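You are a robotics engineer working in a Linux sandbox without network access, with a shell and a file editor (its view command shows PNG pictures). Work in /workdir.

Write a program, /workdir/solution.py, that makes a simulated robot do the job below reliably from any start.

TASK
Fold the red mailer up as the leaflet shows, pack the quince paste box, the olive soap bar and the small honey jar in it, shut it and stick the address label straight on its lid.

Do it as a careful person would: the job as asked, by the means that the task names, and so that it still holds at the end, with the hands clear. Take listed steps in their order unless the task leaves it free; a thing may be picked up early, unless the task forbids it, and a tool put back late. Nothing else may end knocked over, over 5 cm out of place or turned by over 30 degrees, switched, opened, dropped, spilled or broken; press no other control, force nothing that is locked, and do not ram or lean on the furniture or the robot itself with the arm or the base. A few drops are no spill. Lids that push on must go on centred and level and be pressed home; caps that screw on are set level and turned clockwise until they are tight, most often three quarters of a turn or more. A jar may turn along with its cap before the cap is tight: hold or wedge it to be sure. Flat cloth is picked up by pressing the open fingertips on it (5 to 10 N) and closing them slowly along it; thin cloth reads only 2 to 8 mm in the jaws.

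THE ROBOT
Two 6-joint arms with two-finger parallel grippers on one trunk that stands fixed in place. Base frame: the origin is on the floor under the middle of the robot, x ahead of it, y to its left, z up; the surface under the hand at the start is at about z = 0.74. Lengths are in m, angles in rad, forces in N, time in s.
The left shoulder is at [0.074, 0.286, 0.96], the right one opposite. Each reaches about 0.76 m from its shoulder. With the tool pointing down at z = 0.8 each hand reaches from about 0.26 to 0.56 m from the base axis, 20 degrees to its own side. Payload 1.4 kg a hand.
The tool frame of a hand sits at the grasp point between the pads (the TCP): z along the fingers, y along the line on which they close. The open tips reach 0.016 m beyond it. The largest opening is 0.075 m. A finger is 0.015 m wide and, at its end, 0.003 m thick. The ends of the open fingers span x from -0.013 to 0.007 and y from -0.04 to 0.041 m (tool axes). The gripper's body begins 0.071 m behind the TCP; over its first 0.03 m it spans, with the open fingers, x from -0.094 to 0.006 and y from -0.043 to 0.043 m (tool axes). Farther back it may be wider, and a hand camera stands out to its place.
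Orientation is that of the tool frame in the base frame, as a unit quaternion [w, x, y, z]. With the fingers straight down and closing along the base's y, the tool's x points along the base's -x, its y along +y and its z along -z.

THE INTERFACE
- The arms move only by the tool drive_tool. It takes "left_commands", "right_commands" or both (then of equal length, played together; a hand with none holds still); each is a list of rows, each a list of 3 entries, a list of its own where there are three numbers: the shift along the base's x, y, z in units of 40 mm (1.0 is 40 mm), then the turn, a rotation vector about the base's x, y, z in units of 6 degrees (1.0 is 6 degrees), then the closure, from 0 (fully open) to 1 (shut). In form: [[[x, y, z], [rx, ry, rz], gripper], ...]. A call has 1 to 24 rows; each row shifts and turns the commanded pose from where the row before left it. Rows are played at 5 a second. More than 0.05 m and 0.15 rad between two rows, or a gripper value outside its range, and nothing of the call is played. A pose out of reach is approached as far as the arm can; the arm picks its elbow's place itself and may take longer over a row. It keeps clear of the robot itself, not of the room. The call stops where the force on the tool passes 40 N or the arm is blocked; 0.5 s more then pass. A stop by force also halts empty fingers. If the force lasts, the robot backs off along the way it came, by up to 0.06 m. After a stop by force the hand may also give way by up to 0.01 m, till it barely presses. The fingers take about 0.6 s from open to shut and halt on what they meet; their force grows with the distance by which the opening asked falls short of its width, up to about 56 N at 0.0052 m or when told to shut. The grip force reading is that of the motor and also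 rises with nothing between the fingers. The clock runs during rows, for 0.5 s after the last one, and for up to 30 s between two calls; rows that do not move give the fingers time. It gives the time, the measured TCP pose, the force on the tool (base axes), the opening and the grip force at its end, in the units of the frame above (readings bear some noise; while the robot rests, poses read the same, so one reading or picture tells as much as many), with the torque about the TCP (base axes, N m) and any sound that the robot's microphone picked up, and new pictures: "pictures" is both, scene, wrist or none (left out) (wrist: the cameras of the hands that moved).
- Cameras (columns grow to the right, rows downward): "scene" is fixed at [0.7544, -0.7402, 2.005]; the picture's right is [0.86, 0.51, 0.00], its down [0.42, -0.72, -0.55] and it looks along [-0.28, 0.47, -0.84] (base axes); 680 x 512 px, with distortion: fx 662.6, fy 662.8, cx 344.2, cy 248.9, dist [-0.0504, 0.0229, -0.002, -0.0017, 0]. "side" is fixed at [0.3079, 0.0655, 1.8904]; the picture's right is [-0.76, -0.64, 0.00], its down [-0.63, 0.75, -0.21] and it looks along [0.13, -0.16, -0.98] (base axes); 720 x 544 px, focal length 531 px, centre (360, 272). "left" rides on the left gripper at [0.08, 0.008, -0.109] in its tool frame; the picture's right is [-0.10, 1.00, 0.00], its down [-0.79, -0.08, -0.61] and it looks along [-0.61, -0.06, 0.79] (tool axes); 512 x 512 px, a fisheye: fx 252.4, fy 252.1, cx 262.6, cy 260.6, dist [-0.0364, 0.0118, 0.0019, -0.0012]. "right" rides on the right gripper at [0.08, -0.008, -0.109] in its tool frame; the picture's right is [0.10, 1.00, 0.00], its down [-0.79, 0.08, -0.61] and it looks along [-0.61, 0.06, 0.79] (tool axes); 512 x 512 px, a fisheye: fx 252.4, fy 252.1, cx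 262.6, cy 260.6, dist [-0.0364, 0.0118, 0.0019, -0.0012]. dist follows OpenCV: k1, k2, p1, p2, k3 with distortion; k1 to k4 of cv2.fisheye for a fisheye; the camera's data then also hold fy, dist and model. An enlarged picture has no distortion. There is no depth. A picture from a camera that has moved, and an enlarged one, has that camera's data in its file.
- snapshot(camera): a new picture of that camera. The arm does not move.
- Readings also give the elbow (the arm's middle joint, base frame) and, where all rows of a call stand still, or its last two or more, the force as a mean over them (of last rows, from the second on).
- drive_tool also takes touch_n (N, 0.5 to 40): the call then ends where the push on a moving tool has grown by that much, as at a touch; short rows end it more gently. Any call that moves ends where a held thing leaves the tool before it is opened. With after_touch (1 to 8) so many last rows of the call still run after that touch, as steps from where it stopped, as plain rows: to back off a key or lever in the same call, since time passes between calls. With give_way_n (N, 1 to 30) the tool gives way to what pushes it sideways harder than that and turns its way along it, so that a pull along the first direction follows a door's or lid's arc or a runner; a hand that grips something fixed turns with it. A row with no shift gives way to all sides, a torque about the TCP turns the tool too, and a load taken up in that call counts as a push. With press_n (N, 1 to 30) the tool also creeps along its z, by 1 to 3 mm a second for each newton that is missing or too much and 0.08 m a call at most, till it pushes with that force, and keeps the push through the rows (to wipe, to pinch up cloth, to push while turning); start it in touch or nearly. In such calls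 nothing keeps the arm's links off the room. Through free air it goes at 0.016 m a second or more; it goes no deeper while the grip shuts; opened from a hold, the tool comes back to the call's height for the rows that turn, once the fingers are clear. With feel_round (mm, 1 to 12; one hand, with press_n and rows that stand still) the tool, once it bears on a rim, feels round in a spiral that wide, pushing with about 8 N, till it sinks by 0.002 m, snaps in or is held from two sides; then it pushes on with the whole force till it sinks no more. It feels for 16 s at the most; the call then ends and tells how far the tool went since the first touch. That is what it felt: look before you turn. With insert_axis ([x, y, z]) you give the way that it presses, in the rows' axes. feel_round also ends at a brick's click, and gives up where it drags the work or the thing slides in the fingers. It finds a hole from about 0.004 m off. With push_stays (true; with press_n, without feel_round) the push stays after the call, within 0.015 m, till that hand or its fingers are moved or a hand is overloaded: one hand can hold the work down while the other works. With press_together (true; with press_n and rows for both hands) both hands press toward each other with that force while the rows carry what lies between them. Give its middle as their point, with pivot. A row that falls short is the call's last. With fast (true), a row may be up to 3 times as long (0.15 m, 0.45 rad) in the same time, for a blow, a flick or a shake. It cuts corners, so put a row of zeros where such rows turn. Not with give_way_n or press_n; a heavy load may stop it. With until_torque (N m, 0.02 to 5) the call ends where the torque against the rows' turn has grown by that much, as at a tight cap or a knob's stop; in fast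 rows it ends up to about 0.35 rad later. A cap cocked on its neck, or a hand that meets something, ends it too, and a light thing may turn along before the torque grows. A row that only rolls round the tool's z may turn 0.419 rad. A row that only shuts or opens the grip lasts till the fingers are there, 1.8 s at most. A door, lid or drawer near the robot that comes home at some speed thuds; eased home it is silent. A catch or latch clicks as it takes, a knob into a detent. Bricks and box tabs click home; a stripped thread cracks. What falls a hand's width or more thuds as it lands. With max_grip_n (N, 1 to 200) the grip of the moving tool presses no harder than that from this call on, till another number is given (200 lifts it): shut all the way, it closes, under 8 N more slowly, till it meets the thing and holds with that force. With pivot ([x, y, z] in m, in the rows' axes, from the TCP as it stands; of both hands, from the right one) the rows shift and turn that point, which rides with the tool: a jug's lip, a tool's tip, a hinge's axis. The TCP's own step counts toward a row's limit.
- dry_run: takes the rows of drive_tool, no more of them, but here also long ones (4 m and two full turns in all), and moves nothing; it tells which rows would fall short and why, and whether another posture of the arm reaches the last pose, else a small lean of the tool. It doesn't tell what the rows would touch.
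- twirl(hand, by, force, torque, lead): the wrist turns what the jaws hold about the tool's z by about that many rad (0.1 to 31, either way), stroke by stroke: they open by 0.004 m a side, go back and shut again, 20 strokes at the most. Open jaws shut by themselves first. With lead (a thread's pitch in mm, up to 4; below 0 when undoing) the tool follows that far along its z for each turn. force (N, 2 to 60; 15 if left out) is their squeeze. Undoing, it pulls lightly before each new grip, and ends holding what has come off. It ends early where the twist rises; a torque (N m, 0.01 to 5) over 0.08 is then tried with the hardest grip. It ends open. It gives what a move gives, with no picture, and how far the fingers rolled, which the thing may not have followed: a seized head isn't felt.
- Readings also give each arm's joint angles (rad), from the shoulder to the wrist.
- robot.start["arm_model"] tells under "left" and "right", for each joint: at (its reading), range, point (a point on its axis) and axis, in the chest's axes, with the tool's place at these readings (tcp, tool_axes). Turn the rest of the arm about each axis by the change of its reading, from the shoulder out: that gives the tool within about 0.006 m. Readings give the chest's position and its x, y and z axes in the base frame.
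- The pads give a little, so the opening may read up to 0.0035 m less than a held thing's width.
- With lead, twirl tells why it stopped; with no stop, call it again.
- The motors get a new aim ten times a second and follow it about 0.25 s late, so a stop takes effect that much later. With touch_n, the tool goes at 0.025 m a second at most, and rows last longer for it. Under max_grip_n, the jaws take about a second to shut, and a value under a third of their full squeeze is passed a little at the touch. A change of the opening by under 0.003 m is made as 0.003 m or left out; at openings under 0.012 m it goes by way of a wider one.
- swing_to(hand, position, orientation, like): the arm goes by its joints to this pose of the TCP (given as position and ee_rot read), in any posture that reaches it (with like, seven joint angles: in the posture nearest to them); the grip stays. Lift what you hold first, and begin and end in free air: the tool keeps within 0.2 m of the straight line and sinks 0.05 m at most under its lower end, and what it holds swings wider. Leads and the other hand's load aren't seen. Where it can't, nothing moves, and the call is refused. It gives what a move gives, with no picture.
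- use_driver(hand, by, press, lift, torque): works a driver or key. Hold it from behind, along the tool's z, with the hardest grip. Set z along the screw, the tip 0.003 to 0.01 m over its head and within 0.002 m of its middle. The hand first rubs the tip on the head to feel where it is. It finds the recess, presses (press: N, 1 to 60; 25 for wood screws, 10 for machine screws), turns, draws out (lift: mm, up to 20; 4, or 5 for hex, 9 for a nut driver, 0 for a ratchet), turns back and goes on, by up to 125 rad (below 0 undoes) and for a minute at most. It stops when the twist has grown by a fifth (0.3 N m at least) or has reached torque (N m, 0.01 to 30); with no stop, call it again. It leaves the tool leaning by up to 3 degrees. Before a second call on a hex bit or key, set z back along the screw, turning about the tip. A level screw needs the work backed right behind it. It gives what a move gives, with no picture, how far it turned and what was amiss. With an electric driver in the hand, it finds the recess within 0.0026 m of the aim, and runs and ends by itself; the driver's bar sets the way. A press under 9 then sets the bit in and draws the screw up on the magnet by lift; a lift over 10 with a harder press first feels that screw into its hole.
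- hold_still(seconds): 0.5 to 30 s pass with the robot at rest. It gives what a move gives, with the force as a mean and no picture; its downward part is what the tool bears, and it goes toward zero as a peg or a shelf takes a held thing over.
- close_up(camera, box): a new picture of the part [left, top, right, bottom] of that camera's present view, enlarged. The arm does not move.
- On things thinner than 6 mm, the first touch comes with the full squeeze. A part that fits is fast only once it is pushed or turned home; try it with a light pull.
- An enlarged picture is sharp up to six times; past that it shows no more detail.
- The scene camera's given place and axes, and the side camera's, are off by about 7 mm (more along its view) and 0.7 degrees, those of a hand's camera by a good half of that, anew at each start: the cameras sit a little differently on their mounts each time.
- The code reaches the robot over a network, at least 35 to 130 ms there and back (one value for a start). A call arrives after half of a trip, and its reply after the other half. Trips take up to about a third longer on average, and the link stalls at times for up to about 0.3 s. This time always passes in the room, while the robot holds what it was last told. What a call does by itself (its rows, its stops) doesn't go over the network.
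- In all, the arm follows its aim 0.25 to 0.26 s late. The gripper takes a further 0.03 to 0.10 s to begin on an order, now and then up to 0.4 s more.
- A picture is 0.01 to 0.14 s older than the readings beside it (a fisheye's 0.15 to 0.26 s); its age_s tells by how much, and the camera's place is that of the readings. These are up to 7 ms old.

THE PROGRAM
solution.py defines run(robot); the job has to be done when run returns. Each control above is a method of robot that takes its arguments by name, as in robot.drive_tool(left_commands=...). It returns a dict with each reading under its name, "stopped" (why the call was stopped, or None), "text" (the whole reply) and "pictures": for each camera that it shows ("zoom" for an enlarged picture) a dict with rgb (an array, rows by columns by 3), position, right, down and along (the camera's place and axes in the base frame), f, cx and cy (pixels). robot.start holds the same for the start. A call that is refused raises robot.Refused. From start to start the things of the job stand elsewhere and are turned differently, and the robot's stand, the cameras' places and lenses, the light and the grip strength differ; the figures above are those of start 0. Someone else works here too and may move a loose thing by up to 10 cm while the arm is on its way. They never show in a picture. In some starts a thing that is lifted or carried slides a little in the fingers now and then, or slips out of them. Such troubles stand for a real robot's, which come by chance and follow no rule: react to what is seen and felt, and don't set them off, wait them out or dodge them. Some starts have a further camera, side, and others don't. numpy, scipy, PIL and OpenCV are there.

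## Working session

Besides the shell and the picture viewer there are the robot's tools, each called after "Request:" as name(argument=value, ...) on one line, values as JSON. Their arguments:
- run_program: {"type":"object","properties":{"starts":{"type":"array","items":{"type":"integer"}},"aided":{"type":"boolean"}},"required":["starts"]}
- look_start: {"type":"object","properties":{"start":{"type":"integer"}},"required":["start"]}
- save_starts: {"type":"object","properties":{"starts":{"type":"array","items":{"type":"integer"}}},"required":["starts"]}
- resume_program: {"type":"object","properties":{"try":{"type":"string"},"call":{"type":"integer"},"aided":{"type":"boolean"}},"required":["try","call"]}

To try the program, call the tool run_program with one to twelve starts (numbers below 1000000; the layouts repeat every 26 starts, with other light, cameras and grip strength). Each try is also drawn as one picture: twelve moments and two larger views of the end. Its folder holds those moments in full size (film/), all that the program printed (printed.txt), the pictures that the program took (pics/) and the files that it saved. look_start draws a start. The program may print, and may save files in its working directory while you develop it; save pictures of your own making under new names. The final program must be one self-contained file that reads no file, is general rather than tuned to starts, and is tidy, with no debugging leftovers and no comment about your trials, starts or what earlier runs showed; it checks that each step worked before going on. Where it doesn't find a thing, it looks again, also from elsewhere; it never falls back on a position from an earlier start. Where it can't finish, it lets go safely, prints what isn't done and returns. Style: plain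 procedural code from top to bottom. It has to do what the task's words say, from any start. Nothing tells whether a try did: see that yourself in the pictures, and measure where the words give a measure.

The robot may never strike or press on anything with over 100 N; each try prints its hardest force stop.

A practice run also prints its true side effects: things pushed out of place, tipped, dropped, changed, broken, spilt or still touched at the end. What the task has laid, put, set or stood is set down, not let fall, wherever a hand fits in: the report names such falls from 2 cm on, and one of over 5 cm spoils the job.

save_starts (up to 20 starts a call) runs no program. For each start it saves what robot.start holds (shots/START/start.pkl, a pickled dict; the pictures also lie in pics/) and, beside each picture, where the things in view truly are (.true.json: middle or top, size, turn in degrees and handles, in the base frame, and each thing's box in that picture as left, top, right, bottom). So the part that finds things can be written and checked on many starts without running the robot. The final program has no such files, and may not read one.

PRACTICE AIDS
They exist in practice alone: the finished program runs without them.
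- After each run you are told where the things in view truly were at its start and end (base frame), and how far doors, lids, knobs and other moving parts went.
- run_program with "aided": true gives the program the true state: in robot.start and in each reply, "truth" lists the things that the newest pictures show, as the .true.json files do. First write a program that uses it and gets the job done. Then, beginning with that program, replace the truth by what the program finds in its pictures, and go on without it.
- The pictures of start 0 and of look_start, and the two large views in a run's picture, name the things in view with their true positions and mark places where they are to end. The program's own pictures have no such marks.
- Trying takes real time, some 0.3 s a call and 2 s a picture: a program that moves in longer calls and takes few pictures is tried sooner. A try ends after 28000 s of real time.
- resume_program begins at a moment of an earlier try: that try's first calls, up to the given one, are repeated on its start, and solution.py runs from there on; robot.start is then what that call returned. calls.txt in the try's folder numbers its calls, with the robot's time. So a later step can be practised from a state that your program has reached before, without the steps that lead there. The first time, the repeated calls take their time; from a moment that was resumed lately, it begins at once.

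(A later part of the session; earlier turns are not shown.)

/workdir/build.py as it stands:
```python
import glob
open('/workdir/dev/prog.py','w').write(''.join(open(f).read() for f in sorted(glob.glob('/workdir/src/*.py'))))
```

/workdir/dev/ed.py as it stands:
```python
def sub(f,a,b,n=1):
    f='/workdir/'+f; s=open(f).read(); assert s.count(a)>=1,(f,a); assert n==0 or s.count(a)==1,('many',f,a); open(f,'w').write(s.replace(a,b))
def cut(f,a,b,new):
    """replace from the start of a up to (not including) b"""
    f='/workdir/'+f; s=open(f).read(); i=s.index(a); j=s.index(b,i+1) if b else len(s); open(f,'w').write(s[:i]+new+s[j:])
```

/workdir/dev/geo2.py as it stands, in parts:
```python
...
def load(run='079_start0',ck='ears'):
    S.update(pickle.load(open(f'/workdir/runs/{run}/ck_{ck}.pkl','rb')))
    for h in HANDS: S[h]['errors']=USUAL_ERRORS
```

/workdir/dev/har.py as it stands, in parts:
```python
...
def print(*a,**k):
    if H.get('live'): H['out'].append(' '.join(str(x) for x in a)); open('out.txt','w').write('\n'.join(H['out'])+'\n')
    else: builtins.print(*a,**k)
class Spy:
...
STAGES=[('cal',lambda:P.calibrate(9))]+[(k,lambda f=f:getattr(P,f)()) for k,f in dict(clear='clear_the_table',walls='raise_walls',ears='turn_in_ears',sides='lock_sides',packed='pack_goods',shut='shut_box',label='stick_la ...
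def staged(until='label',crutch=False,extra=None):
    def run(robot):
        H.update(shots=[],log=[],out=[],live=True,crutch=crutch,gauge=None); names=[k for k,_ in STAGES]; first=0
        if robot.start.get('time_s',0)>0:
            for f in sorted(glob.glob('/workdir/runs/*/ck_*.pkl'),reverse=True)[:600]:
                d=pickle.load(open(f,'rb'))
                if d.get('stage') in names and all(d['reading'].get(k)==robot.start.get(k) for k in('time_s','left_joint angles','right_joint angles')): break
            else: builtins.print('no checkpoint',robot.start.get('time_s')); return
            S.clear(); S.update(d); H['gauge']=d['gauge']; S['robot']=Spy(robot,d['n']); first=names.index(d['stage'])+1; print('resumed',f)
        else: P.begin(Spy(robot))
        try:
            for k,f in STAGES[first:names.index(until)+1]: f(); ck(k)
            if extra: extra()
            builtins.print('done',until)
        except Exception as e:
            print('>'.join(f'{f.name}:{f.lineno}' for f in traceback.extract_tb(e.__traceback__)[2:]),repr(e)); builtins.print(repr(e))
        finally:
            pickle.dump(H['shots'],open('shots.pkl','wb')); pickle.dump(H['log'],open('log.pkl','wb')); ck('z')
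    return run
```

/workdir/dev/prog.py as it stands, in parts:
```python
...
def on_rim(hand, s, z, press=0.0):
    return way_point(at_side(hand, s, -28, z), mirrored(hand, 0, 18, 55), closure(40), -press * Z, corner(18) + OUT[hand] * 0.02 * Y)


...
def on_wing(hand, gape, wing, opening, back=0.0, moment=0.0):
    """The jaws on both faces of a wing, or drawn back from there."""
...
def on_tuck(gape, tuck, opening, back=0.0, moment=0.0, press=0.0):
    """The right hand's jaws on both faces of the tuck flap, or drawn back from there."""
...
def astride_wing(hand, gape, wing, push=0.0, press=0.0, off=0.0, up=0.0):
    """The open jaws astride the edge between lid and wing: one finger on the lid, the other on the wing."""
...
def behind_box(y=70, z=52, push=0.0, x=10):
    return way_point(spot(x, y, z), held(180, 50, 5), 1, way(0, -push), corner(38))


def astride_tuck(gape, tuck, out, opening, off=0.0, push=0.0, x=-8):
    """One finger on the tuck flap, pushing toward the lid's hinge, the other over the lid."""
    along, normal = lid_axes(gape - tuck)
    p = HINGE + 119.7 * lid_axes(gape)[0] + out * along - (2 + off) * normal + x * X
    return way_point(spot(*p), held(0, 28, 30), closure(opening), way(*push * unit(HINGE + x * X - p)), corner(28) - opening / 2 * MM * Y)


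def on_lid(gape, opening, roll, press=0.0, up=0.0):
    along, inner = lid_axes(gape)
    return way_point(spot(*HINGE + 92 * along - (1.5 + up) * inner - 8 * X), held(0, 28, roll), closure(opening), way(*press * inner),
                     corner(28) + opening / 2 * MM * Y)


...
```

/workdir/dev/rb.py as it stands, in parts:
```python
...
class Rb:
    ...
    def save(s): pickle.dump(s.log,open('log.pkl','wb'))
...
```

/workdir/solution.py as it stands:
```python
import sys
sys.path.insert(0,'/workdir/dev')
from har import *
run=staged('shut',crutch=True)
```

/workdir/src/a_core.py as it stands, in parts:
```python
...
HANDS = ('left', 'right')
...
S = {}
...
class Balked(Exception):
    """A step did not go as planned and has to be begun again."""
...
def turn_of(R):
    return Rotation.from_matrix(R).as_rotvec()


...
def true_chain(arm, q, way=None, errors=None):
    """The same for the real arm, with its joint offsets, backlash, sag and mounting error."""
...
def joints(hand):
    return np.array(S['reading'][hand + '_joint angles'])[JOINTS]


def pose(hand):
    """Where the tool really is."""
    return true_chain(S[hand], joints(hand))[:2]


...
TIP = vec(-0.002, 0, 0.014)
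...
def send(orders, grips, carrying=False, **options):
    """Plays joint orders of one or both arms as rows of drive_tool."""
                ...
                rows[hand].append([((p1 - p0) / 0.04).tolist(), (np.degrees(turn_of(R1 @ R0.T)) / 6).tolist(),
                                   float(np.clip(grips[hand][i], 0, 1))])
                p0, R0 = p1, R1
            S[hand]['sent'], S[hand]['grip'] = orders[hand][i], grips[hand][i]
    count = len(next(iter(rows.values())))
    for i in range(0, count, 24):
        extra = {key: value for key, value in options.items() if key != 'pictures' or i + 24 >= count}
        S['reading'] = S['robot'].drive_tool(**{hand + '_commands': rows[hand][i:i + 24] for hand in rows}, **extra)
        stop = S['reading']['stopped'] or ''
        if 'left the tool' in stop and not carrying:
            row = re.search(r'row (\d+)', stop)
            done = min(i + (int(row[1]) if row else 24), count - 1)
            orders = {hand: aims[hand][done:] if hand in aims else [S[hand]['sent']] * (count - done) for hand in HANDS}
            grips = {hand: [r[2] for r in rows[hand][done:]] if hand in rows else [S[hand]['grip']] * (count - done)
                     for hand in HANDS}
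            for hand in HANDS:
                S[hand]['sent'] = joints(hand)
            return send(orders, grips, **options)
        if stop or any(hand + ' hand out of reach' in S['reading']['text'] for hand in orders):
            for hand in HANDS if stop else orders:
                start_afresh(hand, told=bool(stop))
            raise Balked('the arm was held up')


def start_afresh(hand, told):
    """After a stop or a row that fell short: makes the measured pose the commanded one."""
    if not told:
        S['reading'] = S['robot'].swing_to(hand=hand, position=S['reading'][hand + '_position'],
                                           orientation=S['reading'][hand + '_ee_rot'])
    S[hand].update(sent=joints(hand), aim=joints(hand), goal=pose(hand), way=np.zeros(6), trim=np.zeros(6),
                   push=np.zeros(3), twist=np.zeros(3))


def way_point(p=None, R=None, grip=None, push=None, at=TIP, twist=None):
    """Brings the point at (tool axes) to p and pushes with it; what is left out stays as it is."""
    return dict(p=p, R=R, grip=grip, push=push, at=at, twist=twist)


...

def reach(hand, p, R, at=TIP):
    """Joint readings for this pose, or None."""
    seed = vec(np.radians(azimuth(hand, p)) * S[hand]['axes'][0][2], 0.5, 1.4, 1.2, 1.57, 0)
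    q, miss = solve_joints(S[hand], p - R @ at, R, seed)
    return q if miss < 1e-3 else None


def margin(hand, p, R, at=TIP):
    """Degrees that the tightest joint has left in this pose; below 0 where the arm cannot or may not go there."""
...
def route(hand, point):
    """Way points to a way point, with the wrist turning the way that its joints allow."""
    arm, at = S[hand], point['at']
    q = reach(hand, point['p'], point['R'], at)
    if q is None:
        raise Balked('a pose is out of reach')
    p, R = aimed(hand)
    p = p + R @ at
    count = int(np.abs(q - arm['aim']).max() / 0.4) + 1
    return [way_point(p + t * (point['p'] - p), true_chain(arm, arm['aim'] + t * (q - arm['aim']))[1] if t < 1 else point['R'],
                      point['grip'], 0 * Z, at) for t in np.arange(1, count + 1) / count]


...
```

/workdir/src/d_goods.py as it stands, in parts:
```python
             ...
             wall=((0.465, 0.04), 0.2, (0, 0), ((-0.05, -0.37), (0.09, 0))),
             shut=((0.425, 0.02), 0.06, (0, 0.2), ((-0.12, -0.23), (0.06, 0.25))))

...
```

```bash
cd /workdir; cat > /tmp/e2.py <<'E'
import sys; sys.path.insert(0,'/workdir/dev')
from ed import *
cut('src/a_core.py',"        stop = S['reading']['stopped'] or ''","def way_point(",'''        stop = S['reading']['stopped'] or ''
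        short = [hand for hand in orders if hand + ' hand out of reach' in S['reading']['text']]
        if 'left the tool' in stop and not carrying:
            row = re.search(r'row (\\d+)', stop)
            done = min(i + (int(row[1]) if row else 24), count - 1)
            orders = {hand: aims[hand][done:] if hand in aims else [S[hand]['sent']] * (count - done) for hand in HANDS}
            grips = {hand: [r[2] for r in rows[hand][done:]] if hand in rows else [S[hand]['grip']] * (count - done)
                     for hand in HANDS}
            for hand in HANDS:
                take_up_pose(hand)
            return send(orders, grips, **options)
        if stop or short:
            for hand in HANDS if stop else short:
                take_up_pose(hand)
                S[hand].update(aim=joints(hand), goal=pose(hand), way=np.zeros(6), trim=np.zeros(6), push=0 * Z, twist=0 * Z)
            raise Balked('the arm was held up')


def take_up_pose(hand):
    """After a stop or a row that fell short: makes the measured pose the commanded one, so that this is known again."""
    now, S[hand]['sent'] = S['reading'], joints(hand)
    try:
        S['reading'] = S['robot'].swing_to(hand=hand, position=now[hand + '_position'], orientation=now[hand + '_ee_rot'],
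                                           like=now[hand + '_joint angles'])
    except S['robot'].Refused:
        pass


''')
E
python3 /tmp/e2.py; python3 build.py; cat > dev/shutreach.py <<'E'
import sys,pickle; sys.path.insert(0,'/workdir/dev')
from har import *
C=pickle.load(open('/workdir/runs/083_start9/ck_packed.pkl','rb')); S.update(C)
m=lambda h,p: margin(h,p['p'],p['R'],p['at'])
def table():
    o={}
    for h in HANDS:
        o['rim'+h[0]]=min(m(h,on_rim(h,s,z)) for s,z in((150,110),(82,60)))
        o['wApp'+h[0]]=m(h,on_wing(h,98,0,55,50))
        o['w'+h[0]]=min(m(h,on_wing(h,g,w,0)) for g,w in((98,0),(88,30),(88,70),(88,110),(88,130)))
        o['wOff'+h[0]]=min(m(h,on_wing(h,88,w,30,b)) for w,b in((70,50),(55,70)))
    o['tApp']=m('right',on_tuck(98,10,55,50))
    o['t']=min(m('right',on_tuck(g,t,0)) for g,t in((98,10),(101,45),(110,90),(116,110),(88,62),(66,58)))
    o['tOff']=m('right',on_tuck(78,60,40,70))
    for h in HANDS: o['ent'+h[0]]=min(m(h,astride_wing(h,*a)) for a in((83,74,0,0,45,8),(83,96),(45,96),(24,94),(40,90,0,0,45,40)))
    S['mailer'][0]-=.02
    o['beh']=min(m('right',p) for p in(behind_box(100,100,x=150),behind_box(90,70),behind_box(),behind_box(100,130,x=100)))
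    o['ast']=min(m('left',p) for p in(astride_tuck(52,60,36,48,40,x=-140),astride_tuck(52,60,36,48,35),astride_tuck(38,101,35,41),astride_tuck(16,112,32,36)))
    S['mailer'][0]-=.012
    o['lid']=min(m('left',p) for p in(on_lid(16,40,20),on_lid(0,70,3),on_lid(0,70,3,0,70)))
    return o
first=True
for x in (.41,.425,.44,.455):
  for y in (-.01,.02,.05):
    for yaw in (-90,-95):
        S['mailer'][:3]=x,y,yaw; o=table()
        if first: print(' '*17,' '.join(f'{k:>5}' for k in o)); first=False
        print(f'{x:5.3f} {y:5.2f} {yaw:5d}',' '.join(f'{v:5.0f}' for v in o.values()))
E
python3 dev/shutreach.py
```

```text
                   riml wAppl    wl wOffl  rimr wAppr    wr wOffr  tApp     t  tOff  entl  entr   beh   ast   lid
0.410 -0.01   -90    36    12    26    38    35    10    24    37    13     2    11    12    12    32    45    51
0.410 -0.01   -95    34    -1    15    41    33    20    28    34    20     4    13     3    19    38    44    50
0.410  0.02   -90    34     7    21    36    37    15    29    39    13     5    16    10    13    37    40    45
0.410  0.02   -95    32    -1    10    38    33    26    20    37    21     8    18     2    20    38    39    45
0.410  0.05   -90    32     2    16    34    40    20    21    42    10     9    22     9    14    38    35    40
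0.410  0.05   -95    31    -1     5    35    32    31    12    40    20    12    24     2    21    39    34    40
0.425 -0.01   -90    36     8    23    41    35     6    21    39     7     3    13     8     8    29    48    54
0.425 -0.01   -95    34    -1    10    43    37    18    28    37    17     5    15    -1    16    38    46    52
0.425  0.02   -90    34     3    18    39    37    11    26    41     3     6    18     6     9    34    43    48
0.425  0.02   -95    32    -1     5    40    37    23    20    39    16     9    20    -1    17    38    41    48
0.425  0.05   -90    32    -1    13    36    40    16    21    44    -1     9    23     5    10    38    37    43
0.425  0.05   -95    31    -1     2    38    36    28    11    42    14    12    26    -1    18    39    35    43
0.440 -0.01   -90    36     3    19    44    35     2    17    42    -1     4    16     2     3    25    50    53
0.440 -0.01   -95    34    -1     2    46    38    15    29    39    11     6    17    -1    12    36    45    51
0.440  0.02   -90    34    -1    14    42    37     7    22    44    -1     8    20     2     4    30    45    51
0.440  0.02   -95    32    -1    -1    43    41    20    20    42     9    10    22    -1    14    38    40    50
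0.440  0.05   -90    32    -1     8    39    40    11    21    47    -1    -1    25    -1     4    35    40    46
0.440  0.05   -95    31    -1    -1    41    40    25    11    45    -1    13    27    -1    15    39    34    46
0.455 -0.01   -90    36    -1    14    47    35    -1    12    45    -1    -1    18    -1    -1    21    50    52
0.455 -0.01   -95    34    -1    -1    49    38    11    25    42    -1     7    19    -1     8    33    44    49
0.455  0.02   -90    34    -1     9    45    37     2    17    47    -1    -1    23    -1    -1    26    46    52
0.455  0.02   -95    32    -1    -1    46    40    17    20    45    -1    10    24    -1    10    38    39    49
0.455  0.05   -90    33    -1     3    42    40     5    20    50    -1    -1    28    -1    -1    30    41    49
0.455  0.05   -95    31    -1    -1    44    44    22     9    48    -1    -1    29    -1    10    39    34    49
```

```bash
cd /workdir; cat > /tmp/e3.py <<'E'
import sys; sys.path.insert(0,'/workdir/dev')
from ed import *
sub('src/a_core.py','''def reach(hand, p, R, at=TIP):
    """Joint readings for this pose, or None."""''','''def reach(hand, p, R, at=TIP, slack=0.001):
    """Joint readings for this pose, or None."""''')
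sub('src/a_core.py','return q if miss < 1e-3 else None','return q if miss < slack else None')
sub('src/a_core.py',"q = reach(hand, point['p'], point['R'], at)\n    if q is None:","q = reach(hand, point['p'], point['R'], at, 0.02)\n    if q is None:")
sub('src/d_goods.py',"shut=((0.425, 0.02)","shut=((0.415, 0.02)")
E
python3 /tmp/e3.py; python3 build.py; python3 - <<'E'
import sys,pickle; sys.path.insert(0,'/workdir/dev')
from har import *
C=pickle.load(open('/workdir/runs/083_start9/ck_packed.pkl','rb')); S.update(C)
print(np.degrees(S['left']['low']),np.degrees(S['left']['high']))
for x,y,yaw in((.421,.032,-94),(.425,.06,-96),(.415,.06,-90),(.425,0,-84)):
  S['mailer'][:3]=x,y,yaw; print(x,y,yaw)
  for h,n,p in [(h,n,p) for h in HANDS for n,p in(('wapp',on_wing(h,98,0,55,50)),('w',on_wing(h,98,0,55)),('w130',on_wing(h,88,130,0)),('ent',astride_wing(h,83,74,0,0,45,8)),('ent',astride_wing(h,83,96)))]+[('right','tapp',on_tuck(98,10,55,50)),('right','t',on_tuck(98,10,0)),('right','t2',on_tuck(116,110,0)),('right','t3',on_tuck(66,58,0))]:
    q=reach(h,p['p'],p['R'],p['at'],1); a,R=true_chain(S[h],q)[:2]
    if margin(h,p['p'],p['R'],p['at'])<2: print('  ',h,n,np.degrees(q),(a+R@p['at']-p['p'])*1000,np.degrees(np.linalg.norm(turn_of(R@p['R'].T))).round(1))
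E
python3 dev/lg.py 083_start9 530 541 x;  python3 dev/lg.py 083_start9 590 600 x
```

```text
[-148.  -88.    2.  -88.    2. -118.] [173. 118. 175.  88. 178. 118.]
0.421 0.032 -94
   left wapp [  0.1  52.   48.   86.3  40.1 -93.2] [-0.3 -0.7 -1. ] 3.5
   left ent [ 4.7 57.3 45.9 86.3 65.2 51. ] [-0.3 -0.2 -0.5] 0.8
0.425 0.06 -96
   left wapp [ -2.7  52.3  47.3  86.3  41.  -96.3] [-0.6 -1.5 -2.2] 7.3
   left w [  1.7  57.1  45.9  86.3  40.3 -95.6] [-0.2 -0.3 -0.5] 1.8
   left ent [ 1.7 57.7 44.9 86.3 65.9 47. ] [-1.1 -0.8 -1.9] 3.4
   left ent [ 8.5 57.9 45.  86.3 64.9 52.8] [-0.1 -0.1 -0.2] 0.3
0.415 0.06 -90
   left wapp [ -4.4  47.7  56.   86.3  40.4 -96.1] [-0.1 -0.3 -0.5] 1.5
   right tapp [ 28.7  56.5  16.3  82.3  57.5 -57.1] [-0.6 -0.3 -0.5] 0.7
0.425 0 -84
   right wapp [  4.4  55.9  41.2  86.3  39.8 -90.9] [-0.5  0.6 -0.9] 3.5
   right ent [ 8.9 60.4 40.1 86.3 64.7 52.9] [-0.7  0.4 -1.1] 2.0
   right tapp [ 22.1  54.5  20.3  86.3  53.6 -70.5] [-0.8 -0.1 -0.8] 2.6
530 pack l(-40 1 37)e(2 -8 -5)w43 r(327 -99 169)e(2 -8 -11)w75 
531 set_down l(-42 11 40)e(0 1 -3)w43 
532 set_down l(-46 7 39)e(-3 -2 -3)w43 
533 set_down l(-46 11 44)e(-4 0 1)w43 
534 set_down l(-45 8 10)e(-6 -2 -1)w43 r(330 -98 169)e(2 -8 -11)w75 
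535 set_down l(-40 12 10)e(-5 -1 -2)w56 r(340 -77 169)e(3 -8 -11)w75 
536 set_down l(-35 20 61)e(-0 7 2)w56 
537 pack l(-212 -37 114)e(2 -0 0)w56 
538 observe 
541 stow 
590 pack l(34 -21 39)e(2 -4 1)w42 
591 set_down l(32 -18 34)e(-1 -1 -6)w42 
592 set_down l(32 -18 39)e(-1 -1 -1)w42 
593 set_down 
594 set_down l(33 -18 10)e(0 -1 2)w42 
595 set_down l(33 -11 9)e(0 1 1)w53 
596 set_down l(34 -9 53)e(1 2 -2)w53 
597 pack l(-215 -34 110)e(3 -1 -2)w56 
598 observe 
```

Request:
resume_program(try="083_start9", call=677, aided=true)

```text
start 9: the program ran to its end; ended at 1228 s after 0 calls; force stops 0; side effects: none; picture: runs/084_start9/film.png
truly, at the start (base frame, m): red mailer middle [0.554, -0.001, 0.741], turned 65.0 degrees; quince paste box middle [0.501, 0.35, 0.749], turned 169.0 degrees; red mailer inside top [0.55, 0.0, 0.743], turned 65.0 degrees; olive soap bar middle [0.68, 0.29, 0.749], turned 136.0 degrees; small honey jar middle [0.423, -0.263, 0.759], turned 22.0 degrees; address label middle [0.667, -0.373, 0.815], turned -55.0 degrees; red mailer left lid wing middle [0.339, -0.021, 0.741], turned to 0.0 degrees (shut 90.0, open 0.0); red mailer left back ear middle [0.418, -0.072, 0.741], turned to 0.0 degrees (shut 90.0, open 0.0); red mailer left inner wall middle [0.468, -0.181, 0.741], turned to 0.0 degrees (shut 90.0, open 0.0); red mailer left wall top middle [0.483, -0.15, 0.741], turned to 0.0 degrees (shut 90.0, open 0.0); red mailer left outer wall middle [0.498, -0.119, 0.741], turned to 0.0 degrees (shut 90.0, open 0.0); red mailer lid middle [0.387, 0.078, 0.741], turned to -0.0 degrees (shut 90.0, open 0.0); red mailer back wall middle [0.469, 0.039, 0.741], turned to -0.0 degrees (shut 90.0, open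 0.0); red mailer tuck flap middle [0.308, 0.116, 0.741], turned to -0.0 degrees (shut 90.0, open 0.0); red mailer left front ear middle [0.584, -0.151, 0.741], turned to -0.0 degrees (shut 90.0, open 0.0); red mailer right lid wing middle [0.434, 0.178, 0.741], turned to 0.0 degrees (shut 90.0, open 0.0)
truly, at the end (base frame, m): red mailer middle [0.42, 0.028, 0.741], turned -94.0 degrees; quince paste box middle [0.428, 0.073, 0.752], turned 176.0 degrees; red mailer inside top [0.424, 0.027, 0.743], turned -94.0 degrees; olive soap bar middle [0.399, 0.001, 0.752], turned 85.0 degrees; small honey jar middle [0.457, -0.018, 0.763], turned 119.0 degrees; address label middle [0.667, -0.373, 0.815], turned -55.0 degrees; red mailer left wall top middle [0.427, 0.122, 0.805], turned to 88.7 degrees (shut 90.0, open 0.0); red mailer left front ear middle [0.393, 0.125, 0.772], turned to 89.5 degrees (shut 90.0, open 0.0); red mailer left lid wing middle [0.5, 0.132, 0.865], turned to -1.4 degrees (shut 90.0, open 0.0); red mailer left outer wall middle [0.428, 0.126, 0.773], turned to 89.6 degrees (shut 90.0, open 0.0); red mailer left inner wall middle [0.427, 0.119, 0.774], turned to 90.6 degrees (shut 90.0, open 0.0); red mailer right lid wing middle [0.483, -0.088, 0.865], turned to 0.0 degrees (shut 90.0, open 0.0); red mailer left back ear middle [0.462, 0.12, 0.772], turned to 89.5 degrees (shut 90.0, open 0.0); red mailer right wall top middle [0.413, -0.067, 0.804], turned to 93.7 degrees (shut 90.0, open 0.0); red mailer right front ear middle [0.379, -0.065, 0.772], turned to 89.5 degrees (shut 90.0, open 0.0); red mailer right outer wall middle [0.413, -0.071, 0.773], turned to 89.6 degrees (shut 90.0, open 0.0)
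truly, parts that move: red mailer left lid wing turns from 90 (shut) to 0 (open) degrees: 0 at the start, -1.7 to 0 on the way, -1.4 at the end; red mailer left back ear turns from 90 (shut) to 0 (open) degrees: 0 at the start, 0 to 90.7 on the way, 89.5 at the end; red mailer left inner wall turns from 90 (shut) to 0 (open) degrees: 0 at the start, 0 to 108.7 on the way, 90.6 at the end; red mailer left wall top turns from 90 (shut) to 0 (open) degrees: 0 at the start, 0 to 98.6 on the way, 88.7 at the end; red mailer left outer wall turns from 90 (shut) to 0 (open) degrees: 0 at the start, 0 to 90.4 on the way, 89.6 at the end; red mailer lid turns from 90 (shut) to 0 (open) degrees: -0 at the start, -8 to -0 on the way, -7.8 at the end; red mailer back wall turns from 90 (shut) to 0 (open) degrees: -0 at the start, -0 to 92.2 on the way, 89.4 at the end; red mailer tuck flap turns from 90 (shut) to 0 (open) degrees: -0 at the start, -0 to 10.9 on the way, 10.8 at the end
no checkpoint 1227.9
```

```bash
cd /workdir; cat runs/084_start9/out.txt | cut -c1-200
```

```text
cat: runs/084_start9/out.txt: No such file or directory
```

```bash
cd /workdir; sed -n '400,406p;674,680p' runs/083_start9/calls.txt; tail -3 runs/084_start9/calls.txt; sed -n '400,406p' runs/084_start9/calls.txt; ls runs/084_start9
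```

```text
400 736.3 s drive_tool
401 739.8 s drive_tool
402 739.9 s snapshot
403 743.0 s drive_tool
404 746.2 s drive_tool
405 748.2 s drive_tool
406 751.7 s drive_tool
674 1226.8 s drive_tool
675 1228.7 s drive_tool
676 1228.8 s snapshot
677 1232.5 s drive_tool
678 1236.6 s drive_tool
679 1239.4 s drive_tool
680 1242.5 s drive_tool
675 1224.2 s drive_tool
676 1224.2 s snapshot
677 1227.9 s drive_tool
400 736.3 s drive_tool
401 739.8 s drive_tool
402 739.9 s snapshot
403 743.0 s drive_tool
404 746.2 s drive_tool
405 748.2 s drive_tool
406 751.7 s drive_tool
calls.txt
film
film.png
printed.txt
solution.py
```

```bash
cd /workdir; diff <(head -677 runs/083_start9/calls.txt) runs/084_start9/calls.txt | head -8; paste <(head -677 runs/083_start9/calls.txt) runs/084_start9/calls.txt | awk '{d=$2-$6; if ((d-o)>0.25||(o-d)>0.25) print $0, d; o=d}'
```

```text
606,677c606,677
< 606 1113.2 s drive_tool
< 607 1113.3 s snapshot
< 608 1116.3 s drive_tool
< 609 1116.5 s snapshot
< 610 1117.7 s drive_tool
< 611 1118.8 s drive_tool
< 612 1119.8 s drive_tool
615 1127.5 s drive_tool	615 1125.8 s drive_tool 1.7
626 1146.2 s drive_tool	626 1142.7 s drive_tool 3.5
636 1162.3 s drive_tool	636 1158.4 s drive_tool 3.9
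646 1178.5 s drive_tool	646 1174.1 s drive_tool 4.4
648 1181.9 s drive_tool	648 1177.0 s drive_tool 4.9
658 1196.5 s drive_tool	658 1192.0 s drive_tool 4.5
```

```bash
cd /workdir; python3 - <<'E'
import sys; sys.path.insert(0,'/workdir/dev')
from ed import *
sub('dev/har.py',"def staged(until='label',crutch=False,extra=None):","def staged(until='label',crutch=False,extra=None,at=None):")
sub('dev/har.py',"for f in sorted(glob.glob('/workdir/runs/*/ck_*.pkl'),reverse=True)[:600]:\n                d=pickle.load(open(f,'rb'))\n","for f in ['/workdir/runs/'+at+'.pkl'] if at else sorted(glob.glob('/workdir/runs/*/ck_*.pkl'),reverse=True)[:600]:\n                d=pickle.load(open(f,'rb'))\n                if at: break\n")
sub('dev/har.py',"S['robot']=Spy(robot,d['n']); first=names","S['robot']=Spy(robot,d['n']); S['reading']={**S['reading'],**robot.start}; first=names")
E
cat > solution.py <<'E'
import sys
sys.path.insert(0,'/workdir/dev')
from har import *
run=staged('shut',crutch=True,at='083_start9/ck_packed')
E
```

```text
(no output)
```

Request:
resume_program(try="083_start9", call=677, aided=true)

```text
start 9: the program ran to its end; ended at 1450 s after 90 calls; force stops 0; side effects: none; picture: runs/085_start9/film.png
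truly, at the start (base frame, m): red mailer middle [0.554, -0.001, 0.741], turned 65.0 degrees; quince paste box middle [0.501, 0.35, 0.749], turned 169.0 degrees; red mailer inside top [0.55, 0.0, 0.743], turned 65.0 degrees; olive soap bar middle [0.68, 0.29, 0.749], turned 136.0 degrees; small honey jar middle [0.423, -0.263, 0.759], turned 22.0 degrees; address label middle [0.667, -0.373, 0.815], turned -55.0 degrees; red mailer left lid wing middle [0.339, -0.021, 0.741], turned to 0.0 degrees (shut 90.0, open 0.0); red mailer left back ear middle [0.418, -0.072, 0.741], turned to 0.0 degrees (shut 90.0, open 0.0); red mailer left inner wall middle [0.468, -0.181, 0.741], turned to 0.0 degrees (shut 90.0, open 0.0); red mailer left wall top middle [0.483, -0.15, 0.741], turned to 0.0 degrees (shut 90.0, open 0.0); red mailer left outer wall middle [0.498, -0.119, 0.741], turned to 0.0 degrees (shut 90.0, open 0.0); red mailer lid middle [0.387, 0.078, 0.741], turned to -0.0 degrees (shut 90.0, open 0.0); red mailer back wall middle [0.469, 0.039, 0.741], turned to -0.0 degrees (shut 90.0, open 0.0); red mailer tuck flap middle [0.308, 0.116, 0.741], turned to -0.0 degrees (shut 90.0, open 0.0); red mailer left front ear middle [0.584, -0.151, 0.741], turned to -0.0 degrees (shut 90.0, open 0.0); red mailer right lid wing middle [0.434, 0.178, 0.741], turned to 0.0 degrees (shut 90.0, open 0.0)
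truly, at the end (base frame, m): red mailer middle [0.378, 0.026, 0.741], turned -91.0 degrees; quince paste box middle [0.383, 0.071, 0.752], turned 179.0 degrees; small honey jar middle [0.416, -0.019, 0.763], turned 121.0 degrees; address label middle [0.667, -0.373, 0.815], turned -55.0 degrees; red mailer left wall top middle [0.381, 0.121, 0.804], turned to 93.9 degrees (shut 90.0, open 0.0); red mailer left outer wall middle [0.381, 0.124, 0.773], turned to 89.6 degrees (shut 90.0, open 0.0); red mailer left lid wing middle [0.381, 0.113, 0.779], turned to 89.0 degrees (shut 90.0, open 0.0); red mailer left inner wall middle [0.381, 0.117, 0.773], turned to 85.4 degrees (shut 90.0, open 0.0); red mailer right wall top middle [0.376, -0.07, 0.804], turned to 94.1 degrees (shut 90.0, open 0.0); red mailer right outer wall middle [0.376, -0.073, 0.773], turned to 89.6 degrees (shut 90.0, open 0.0); red mailer right inner wall middle [0.376, -0.066, 0.773], turned to 85.2 degrees (shut 90.0, open 0.0); red mailer right lid wing middle [0.377, -0.062, 0.779], turned to 89.0 degrees (shut 90.0, open 0.0); red mailer lid middle [0.379, 0.026, 0.802], turned to 91.3 degrees (shut 90.0, open 0.0); red mailer front wall middle [0.317, 0.027, 0.773], turned to 89.3 degrees (shut 90.0, open 0.0); red mailer tuck flap middle [0.32, 0.027, 0.772], turned to 88.3 degrees (shut 90.0, open 0.0); red mailer back wall middle [0.439, 0.024, 0.773], turned to 90.9 degrees (shut 90.0, open 0.0)
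truly, parts that move: red mailer left lid wing turns from 90 (shut) to 0 (open) degrees: 0 at the start, -1.4 to 128.3 on the way, 89 at the end; red mailer left back ear turns from 90 (shut) to 0 (open) degrees: 0 at the start, 0 to 0 on the way, 0 at the end; red mailer left inner wall turns from 90 (shut) to 0 (open) degrees: 0 at the start, 0 to 90.6 on the way, 85.4 at the end; red mailer left wall top turns from 90 (shut) to 0 (open) degrees: 0 at the start, 0 to 94 on the way, 93.9 at the end; red mailer left outer wall turns from 90 (shut) to 0 (open) degrees: 0 at the start, 0 to 89.6 on the way, 89.6 at the end; red mailer lid turns from 90 (shut) to 0 (open) degrees: -0 at the start, -14.6 to 91.3 on the way, 91.3 at the end; red mailer back wall turns from 90 (shut) to 0 (open) degrees: -0 at the start, -0 to 91.2 on the way, 90.9 at the end; red mailer tuck flap turns from 90 (shut) to 0 (open) degrees: -0 at the start, -0 to 129.1 on the way, 88.3 at the end
done shut
```

```bash
cd /workdir; cat runs/085_start9/out.txt | cut -c1-200
```

```text
resumed /workdir/runs/083_start9/ck_packed.pkl
681 crease_wing/hold_rim n247 0.88 e(2 -1 0.3)  [420 28 -94] F=89 B=89 rf=90 LO=90 LT=89 LI=91 RO=90 RT=95 RI=85 lid=-8
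691 crease_wing n243 0.89 e(0 -4 -0.1)  [416 31 -91] lid=-6 lw=71 tk=11
697 crease_wing/hold_rim n518 0.84 e(1 -2 0.3)  [413 26 -90] 
702 crease_wing/hold_rim n245 0.89 e(1 -0 0.3)  [413 26 -90] 
712 crease_wing n259 0.90 e(0 1 0.3)  [408 24 -93] B=91 LT=93 LI=86 rw=71
  !! call 720 let_go_of_rim:1635 row 5 (left hand): the held thing left the tool; the commanded p 
730 crease_tuck n634 0.88 e(3 -1 0.8)  [399 26 -92] lid=9 tk=58
743 enter_wings n494 0.88 e(2 -1 -0.1)  [385 26 -91] lid=39 lw=87 rw=87
766 shut_lid n605 0.84 e(1 -2 0.0) lid-10 [378 26 -91] lid=91 lw=89 rw=89 tk=88
   crutch
== ck shut call 767 t=1450.0 real=353
== ck z call 767 t=1450.0 real=353
```

```bash
cd /workdir; cat dev/label.py | head -120; ls dev; python3 -c "
import json;d=json.load(open('shots/0/pics/000_scene.true.json'));d=d if isinstance(d,list) else d.get('things',d)
for t in d:
    if 'label' in str(t.get('name','')): print(t)"
```

```text
from shut import *
def lab():
    t=S['robot'].truth.get('address label'); return f"{(np.array(t['centre'])*1000).round()} sz{(np.array(t['size'])*1000).round()} y{t['yaw']} t{t['tilt']} z{t['foot_top_z']} n{t['n']}" if t else ''
def label_grip(az,pitch,skew,flip): return down(az,90-pitch)@about(X,skew)@about(Z,90*flip)
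def shot(cam,name):
    r=S['robot'].snapshot(camera=cam); cv2.imwrite(name+'.png',r['pictures'][cam]['rgb'][:,:,::-1]); return r['pictures'][cam]
def zshot(cam,p,half,name):
    r=zoom(cam,p,half); cv2.imwrite(name+'.png',r['pictures']['zoom']['rgb'][:,:,::-1])
LID=66.0
def label_way(y,z,pitch,opening=0,skew=0,flip=-1,push=0):
    return way_point(spot(0,y,LID+z),S['box'][0]@label_grip(90,pitch,skew,flip),closure(opening),-push*Z)
def dab(hand,y,z,opening=40,push=0):
    return way_point(spot(0,y,LID+z),held(90,-15,0),closure(opening),-push*Z,corner(-15))
def dab(x,y,z,opening=0,push=0,lean=25):
    return way_point(spot(x,y,LID+z),held(0,lean,0),closure(opening),-push*Z,corner(lean))
__pycache__
b1.py
body.pkl
cal6.pkl
core.py
d1.py
d10.py
d2.py
d3.py
d4.py
d5.py
d6.py
d7.py
d8.py
d9.py
dbg.py
dry.py
ed.py
err6.pkl
exp_carry.py
exp_walls.py
exp_walls2.py
fold.py
g1.py
g2.py
g3.py
g4.py
g5.py
g6.py
geo2.py
geom.py
har.py
kin.py
label.py
lagfit.py
lay.py
lg.py
mont.py
o1.py
o2.py
o3.py
o4.py
o5.py
prog.py
rb.py
rect.py
rv.py
show.py
shut.py
shut_ok073.py
shut_old1.py
shut_old2.py
shutreach.py
t1.py
t2.py
t3.py
t4.py
t5.py
t6.py
t7.py
t8.py
t9.py
v1.py
v2.py
v3.py
vis.py
{'name': 'address label', 'centre': [0.514, -0.346, 0.815], 'size': [0.06, 0.085, 0.0], 'yaw': -90.0, 'tilt': 0, 'foot_top_z': [0.814, 0.816], 'box': [310, 370, 365, 418]}
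```

View /workdir/runs/085_start9/film.png

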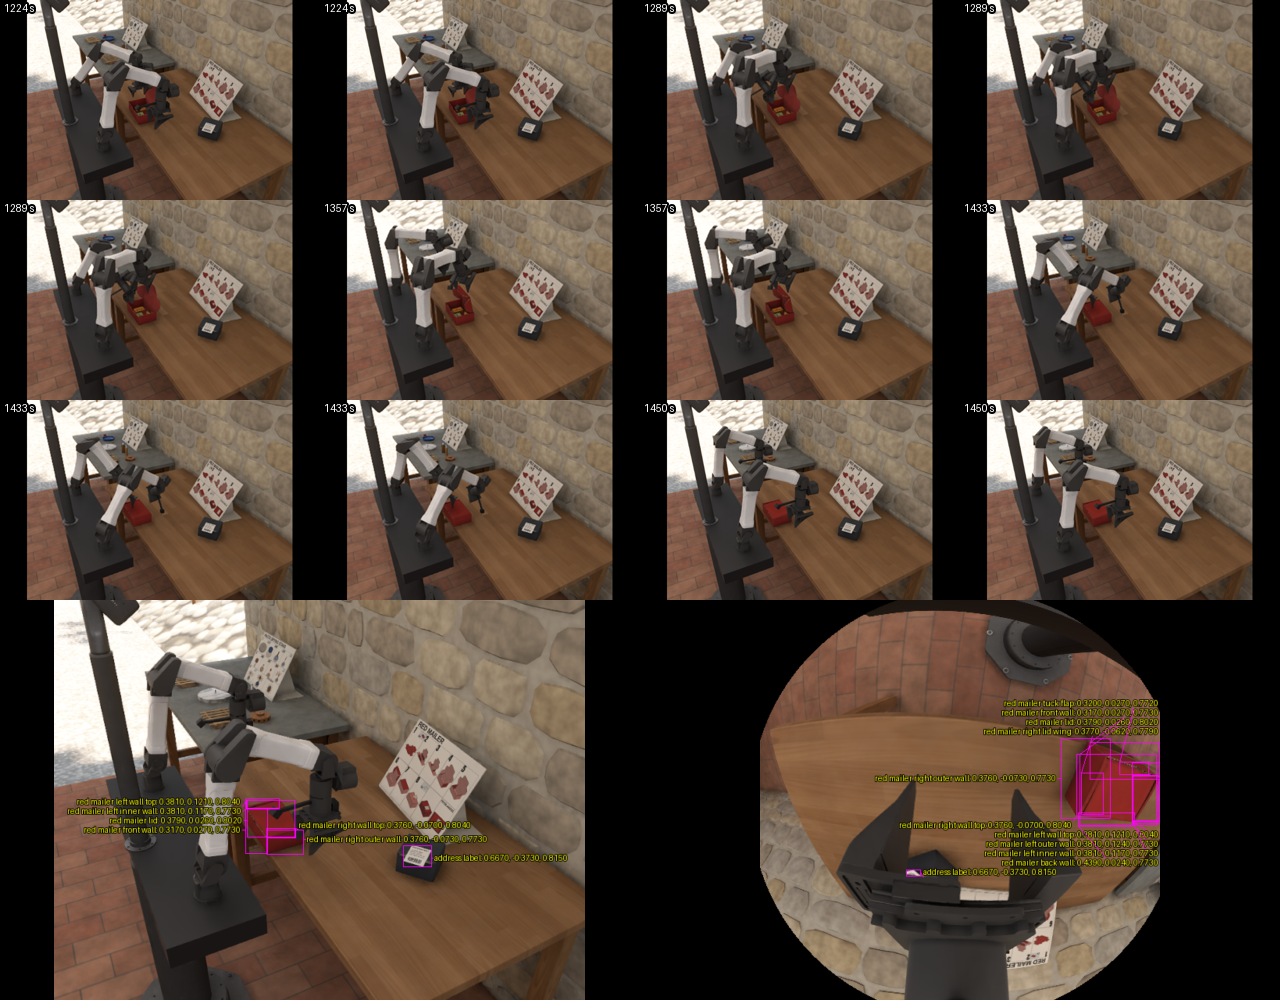

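```bash
cd /workdir; ls -d runs/07[3-6]*; cat runs/074*/solution.py; cat runs/075*/solution.py; cat runs/075*/printed.txt | cut -c1-220 | tail -30; ls runs/074*/ runs/075*/
```

```text
runs/073_start6
runs/074_start6
runs/075_start6
runs/076_start13
runs/076_start3
runs/076_start6
runs/076_start9
import sys
sys.path.insert(0,'/workdir/dev')
from label import *
@main
def run(robot):
    begin(robot,'/workdir/runs/073_start6/ck_z.pkl'); true_box(); S['quiet']=1
    follow({h:[way_point(tip(h)+.06*Z)] for h in HANDS},rest=0); stow(*HANDS); ck('p')
    c=vec(.532,-.446,.815); az=-24; u=vec(*heading(az),0)
    zshot('scene',c,.09,'a0')
    travel('right',c-.03*u+.07*Z,down(az,15),0); shot('right','a1')
    R=label_grip(az,30,0,-1); p=c-.0285*u
    travel('right',p-.05*u+.04*Z,R,closure(24)); follow({'right':[way_point(p-.03*u+.004*Z)]}); settle('right'); shot('right','a2')
    follow({'right':[way_point(p)]},speed=.05); settle('right'); shot('right','a3'); st('at','right'); print(lab()); ck('q')
    move('right',grip=1,rest=4,max_grip_n=15); shot('right','a4'); st('grip','right'); zshot('scene',c,.09,'a5'); print(lab())
    follow({'right':[way_point(p+.02*Z+.004*u),way_point(p+.04*Z+.015*u)]},speed=.04); shot('right','a6'); st('up','right'); print(lab())
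    follow({'right':[way_point(p+.12*Z+.015*u)]},speed=.05); shot('right','a7'); st('up','right'); zshot('scene',c+.08*Z,.09,'a8'); print(lab())
import sys
sys.path.insert(0,'/workdir/dev')
from label import *
@main
def run(robot):
    begin(robot,'/workdir/runs/074_start6/ck_z.pkl'); S['box']=box_frame(.370,.021,-94); S['quiet']=1
    W=label_way; c=spot(0,0,66)
    go_to({'left':dab(-150,60,90)})
    go_to({'right':W(-15,100,30)}); follow({'right':[W(-15,55,30)]}); settle('right'); ck('r'); print(lab())
    shot('left','a0'); zshot('scene',c,.09,'a1')
    for i,(y,z) in enumerate([(-15,40),(-22,25),(-27,10),(-27,5)]):
        follow({'right':[W(y,z,30)]},speed=.04); settle('right'); sb('down','right'); print(lab())
        if i in(1,3): shot('left',f'a2{i}')
    ck('s')
    follow({'left':[dab(0,22,40),dab(0,22,8)]}); follow({'left':[dab(0,22,0),dab(0,22,0,0,8)]},speed=.04,rest=3); sb('press','left'); print(lab()); shot('right','a4')
    follow({'right':[W(-27,8,30,8)]},rest=2,max_grip_n=200); shot('right','a5'); print(lab())
    follow({'right':[W(-50,10,30,8),W(-60,30,30,8)]},speed=.04); sb('away','right'); shot('right','a6'); print(lab())
    follow({'left':[dab(0,22,0),dab(-20,22,60)]},speed=.06); shot('left','a7'); print(lab()); zshot('scene',c,.09,'a8')
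== ck r call 367 t=779.1 real=18
[380.  23. 846.] sz[60. 85.  0.] y-94.0 t36 z[0.821, 0.87] n367
[373] down: r [ 2.8 -15.7 102.4] e[ 2.7 -0.7 -3.4] r[-0.5 -0.9 0. ] F[-6. 0.6 -3.3] w0.6 lid=91 lw=89 rw=89 tk=88 box[370, 21, 741] y-94 t0 
[379.  19. 828.] sz[60. 85.  0.] y-94.0 t32 z[0.805, 0.851] n373
[377] down: r [ 2.3 -22.5 88.1] e[ 2.3 -0.5 -2.9] r[-0. -0.6 0. ] F[-5.8 2.1 -3.3] w0.6 lid=91 lw=89 rw=89 tk=88 box[370, 21, 741] y-94 t0 
[375.  20. 821.] sz[60. 85.  0.] y-94.0 t19 z[0.805, 0.836] n377
[381] down: r [ 0.3 -26.5 75.3] e[ 0.2 0.4 -0.7] r[ 0.3 -0.1 -0.4] F[-3.6 2.9 -2.7] w0.6 lid=91 lw=89 rw=89 tk=88 box[370, 24, 741] y-94 t0 
[373.  22. 814.] sz[60. 85.  0.] y-94.0 t6 z[0.805, 0.823] n381
[382] down: r [ 0.4 -26.4 71. ] e[ 0.3 0.6 -0. ] r[ 0.4 -0.3 -0.3] F[-1. 0.5 4. ] w0.6 lid=91 lw=89 rw=89 tk=88 box[370, 24, 741] y-94 t0 
[373.  22. 811.] sz[60. 85.  0.] y-94.0 t5 z[0.803, 0.818] n382
== ck s call 383 t=792.1 real=52
[385] press: l [ 6.6 18.1 69.7] e[-0.5 -3.9 0.4] r[-0.2 0.7 -0. ] F[ 0.5 2.1 13.3] w0.0 lid=91 lw=89 rw=89 tk=88 box[370, 24, 741] y-94 t0 
[373.  22. 811.] sz[60. 85.  0.] y-94.0 t2 z[0.803, 0.819] n385
[372.  22. 809.] sz[60. 85.  0.] y-94.0 t2 z[0.803, 0.814] n388
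[389] away: r [ -2.1 -60.4 93.7] e[-2.1 -0.4 -2.2] r[-0.2 0.1 -0.3] F[ 0.8 2.2 -3.8] w7.0 lid=91 lw=89 rw=89 tk=88 box[370, 24, 741] y-94 t0 
[371.  23. 804.] sz[60. 85.  0.] y-94.0 t2 z[0.802, 0.806] n390
[371.  23. 804.] sz[60. 85.  0.] y-94.0 t2 z[0.802, 0.806] n392
== ck z call 393 t=802.6 real=78
runs/074_start6/:
a0.png
a1.png
a2.png
a3.png
a4.png
a5.png
a6.png
a7.png
a8.png
calls.txt
ck_p.pkl
ck_q.pkl
ck_z.pkl
film
film.png
log.pkl
pics
printed.txt
solution.py

runs/075_start6/:
a0.png
a1.png
a21.png
a23.png
a4.png
a5.png
a6.png
a7.png
a8.png
calls.txt
ck_r.pkl
ck_s.pkl
ck_z.pkl
film
film.png
log.pkl
pics
printed.txt
solution.py
```

```bash
cd /workdir; python3 - <<'E'
from PIL import Image
fs=['074_start6/a0','074_start6/a1','074_start6/a3','074_start6/a5','074_start6/a7','075_start6/a0','075_start6/a5','075_start6/a7']
im=Image.new('RGB',(4*340,2*340))
for i,f in enumerate(fs): im.paste(Image.open(f'runs/{f}.png').convert('RGB').resize((340,340)),((i%4)*340,(i//4)*340))
im.save('/tmp/m.png')
E
```

```text
(no output)
```

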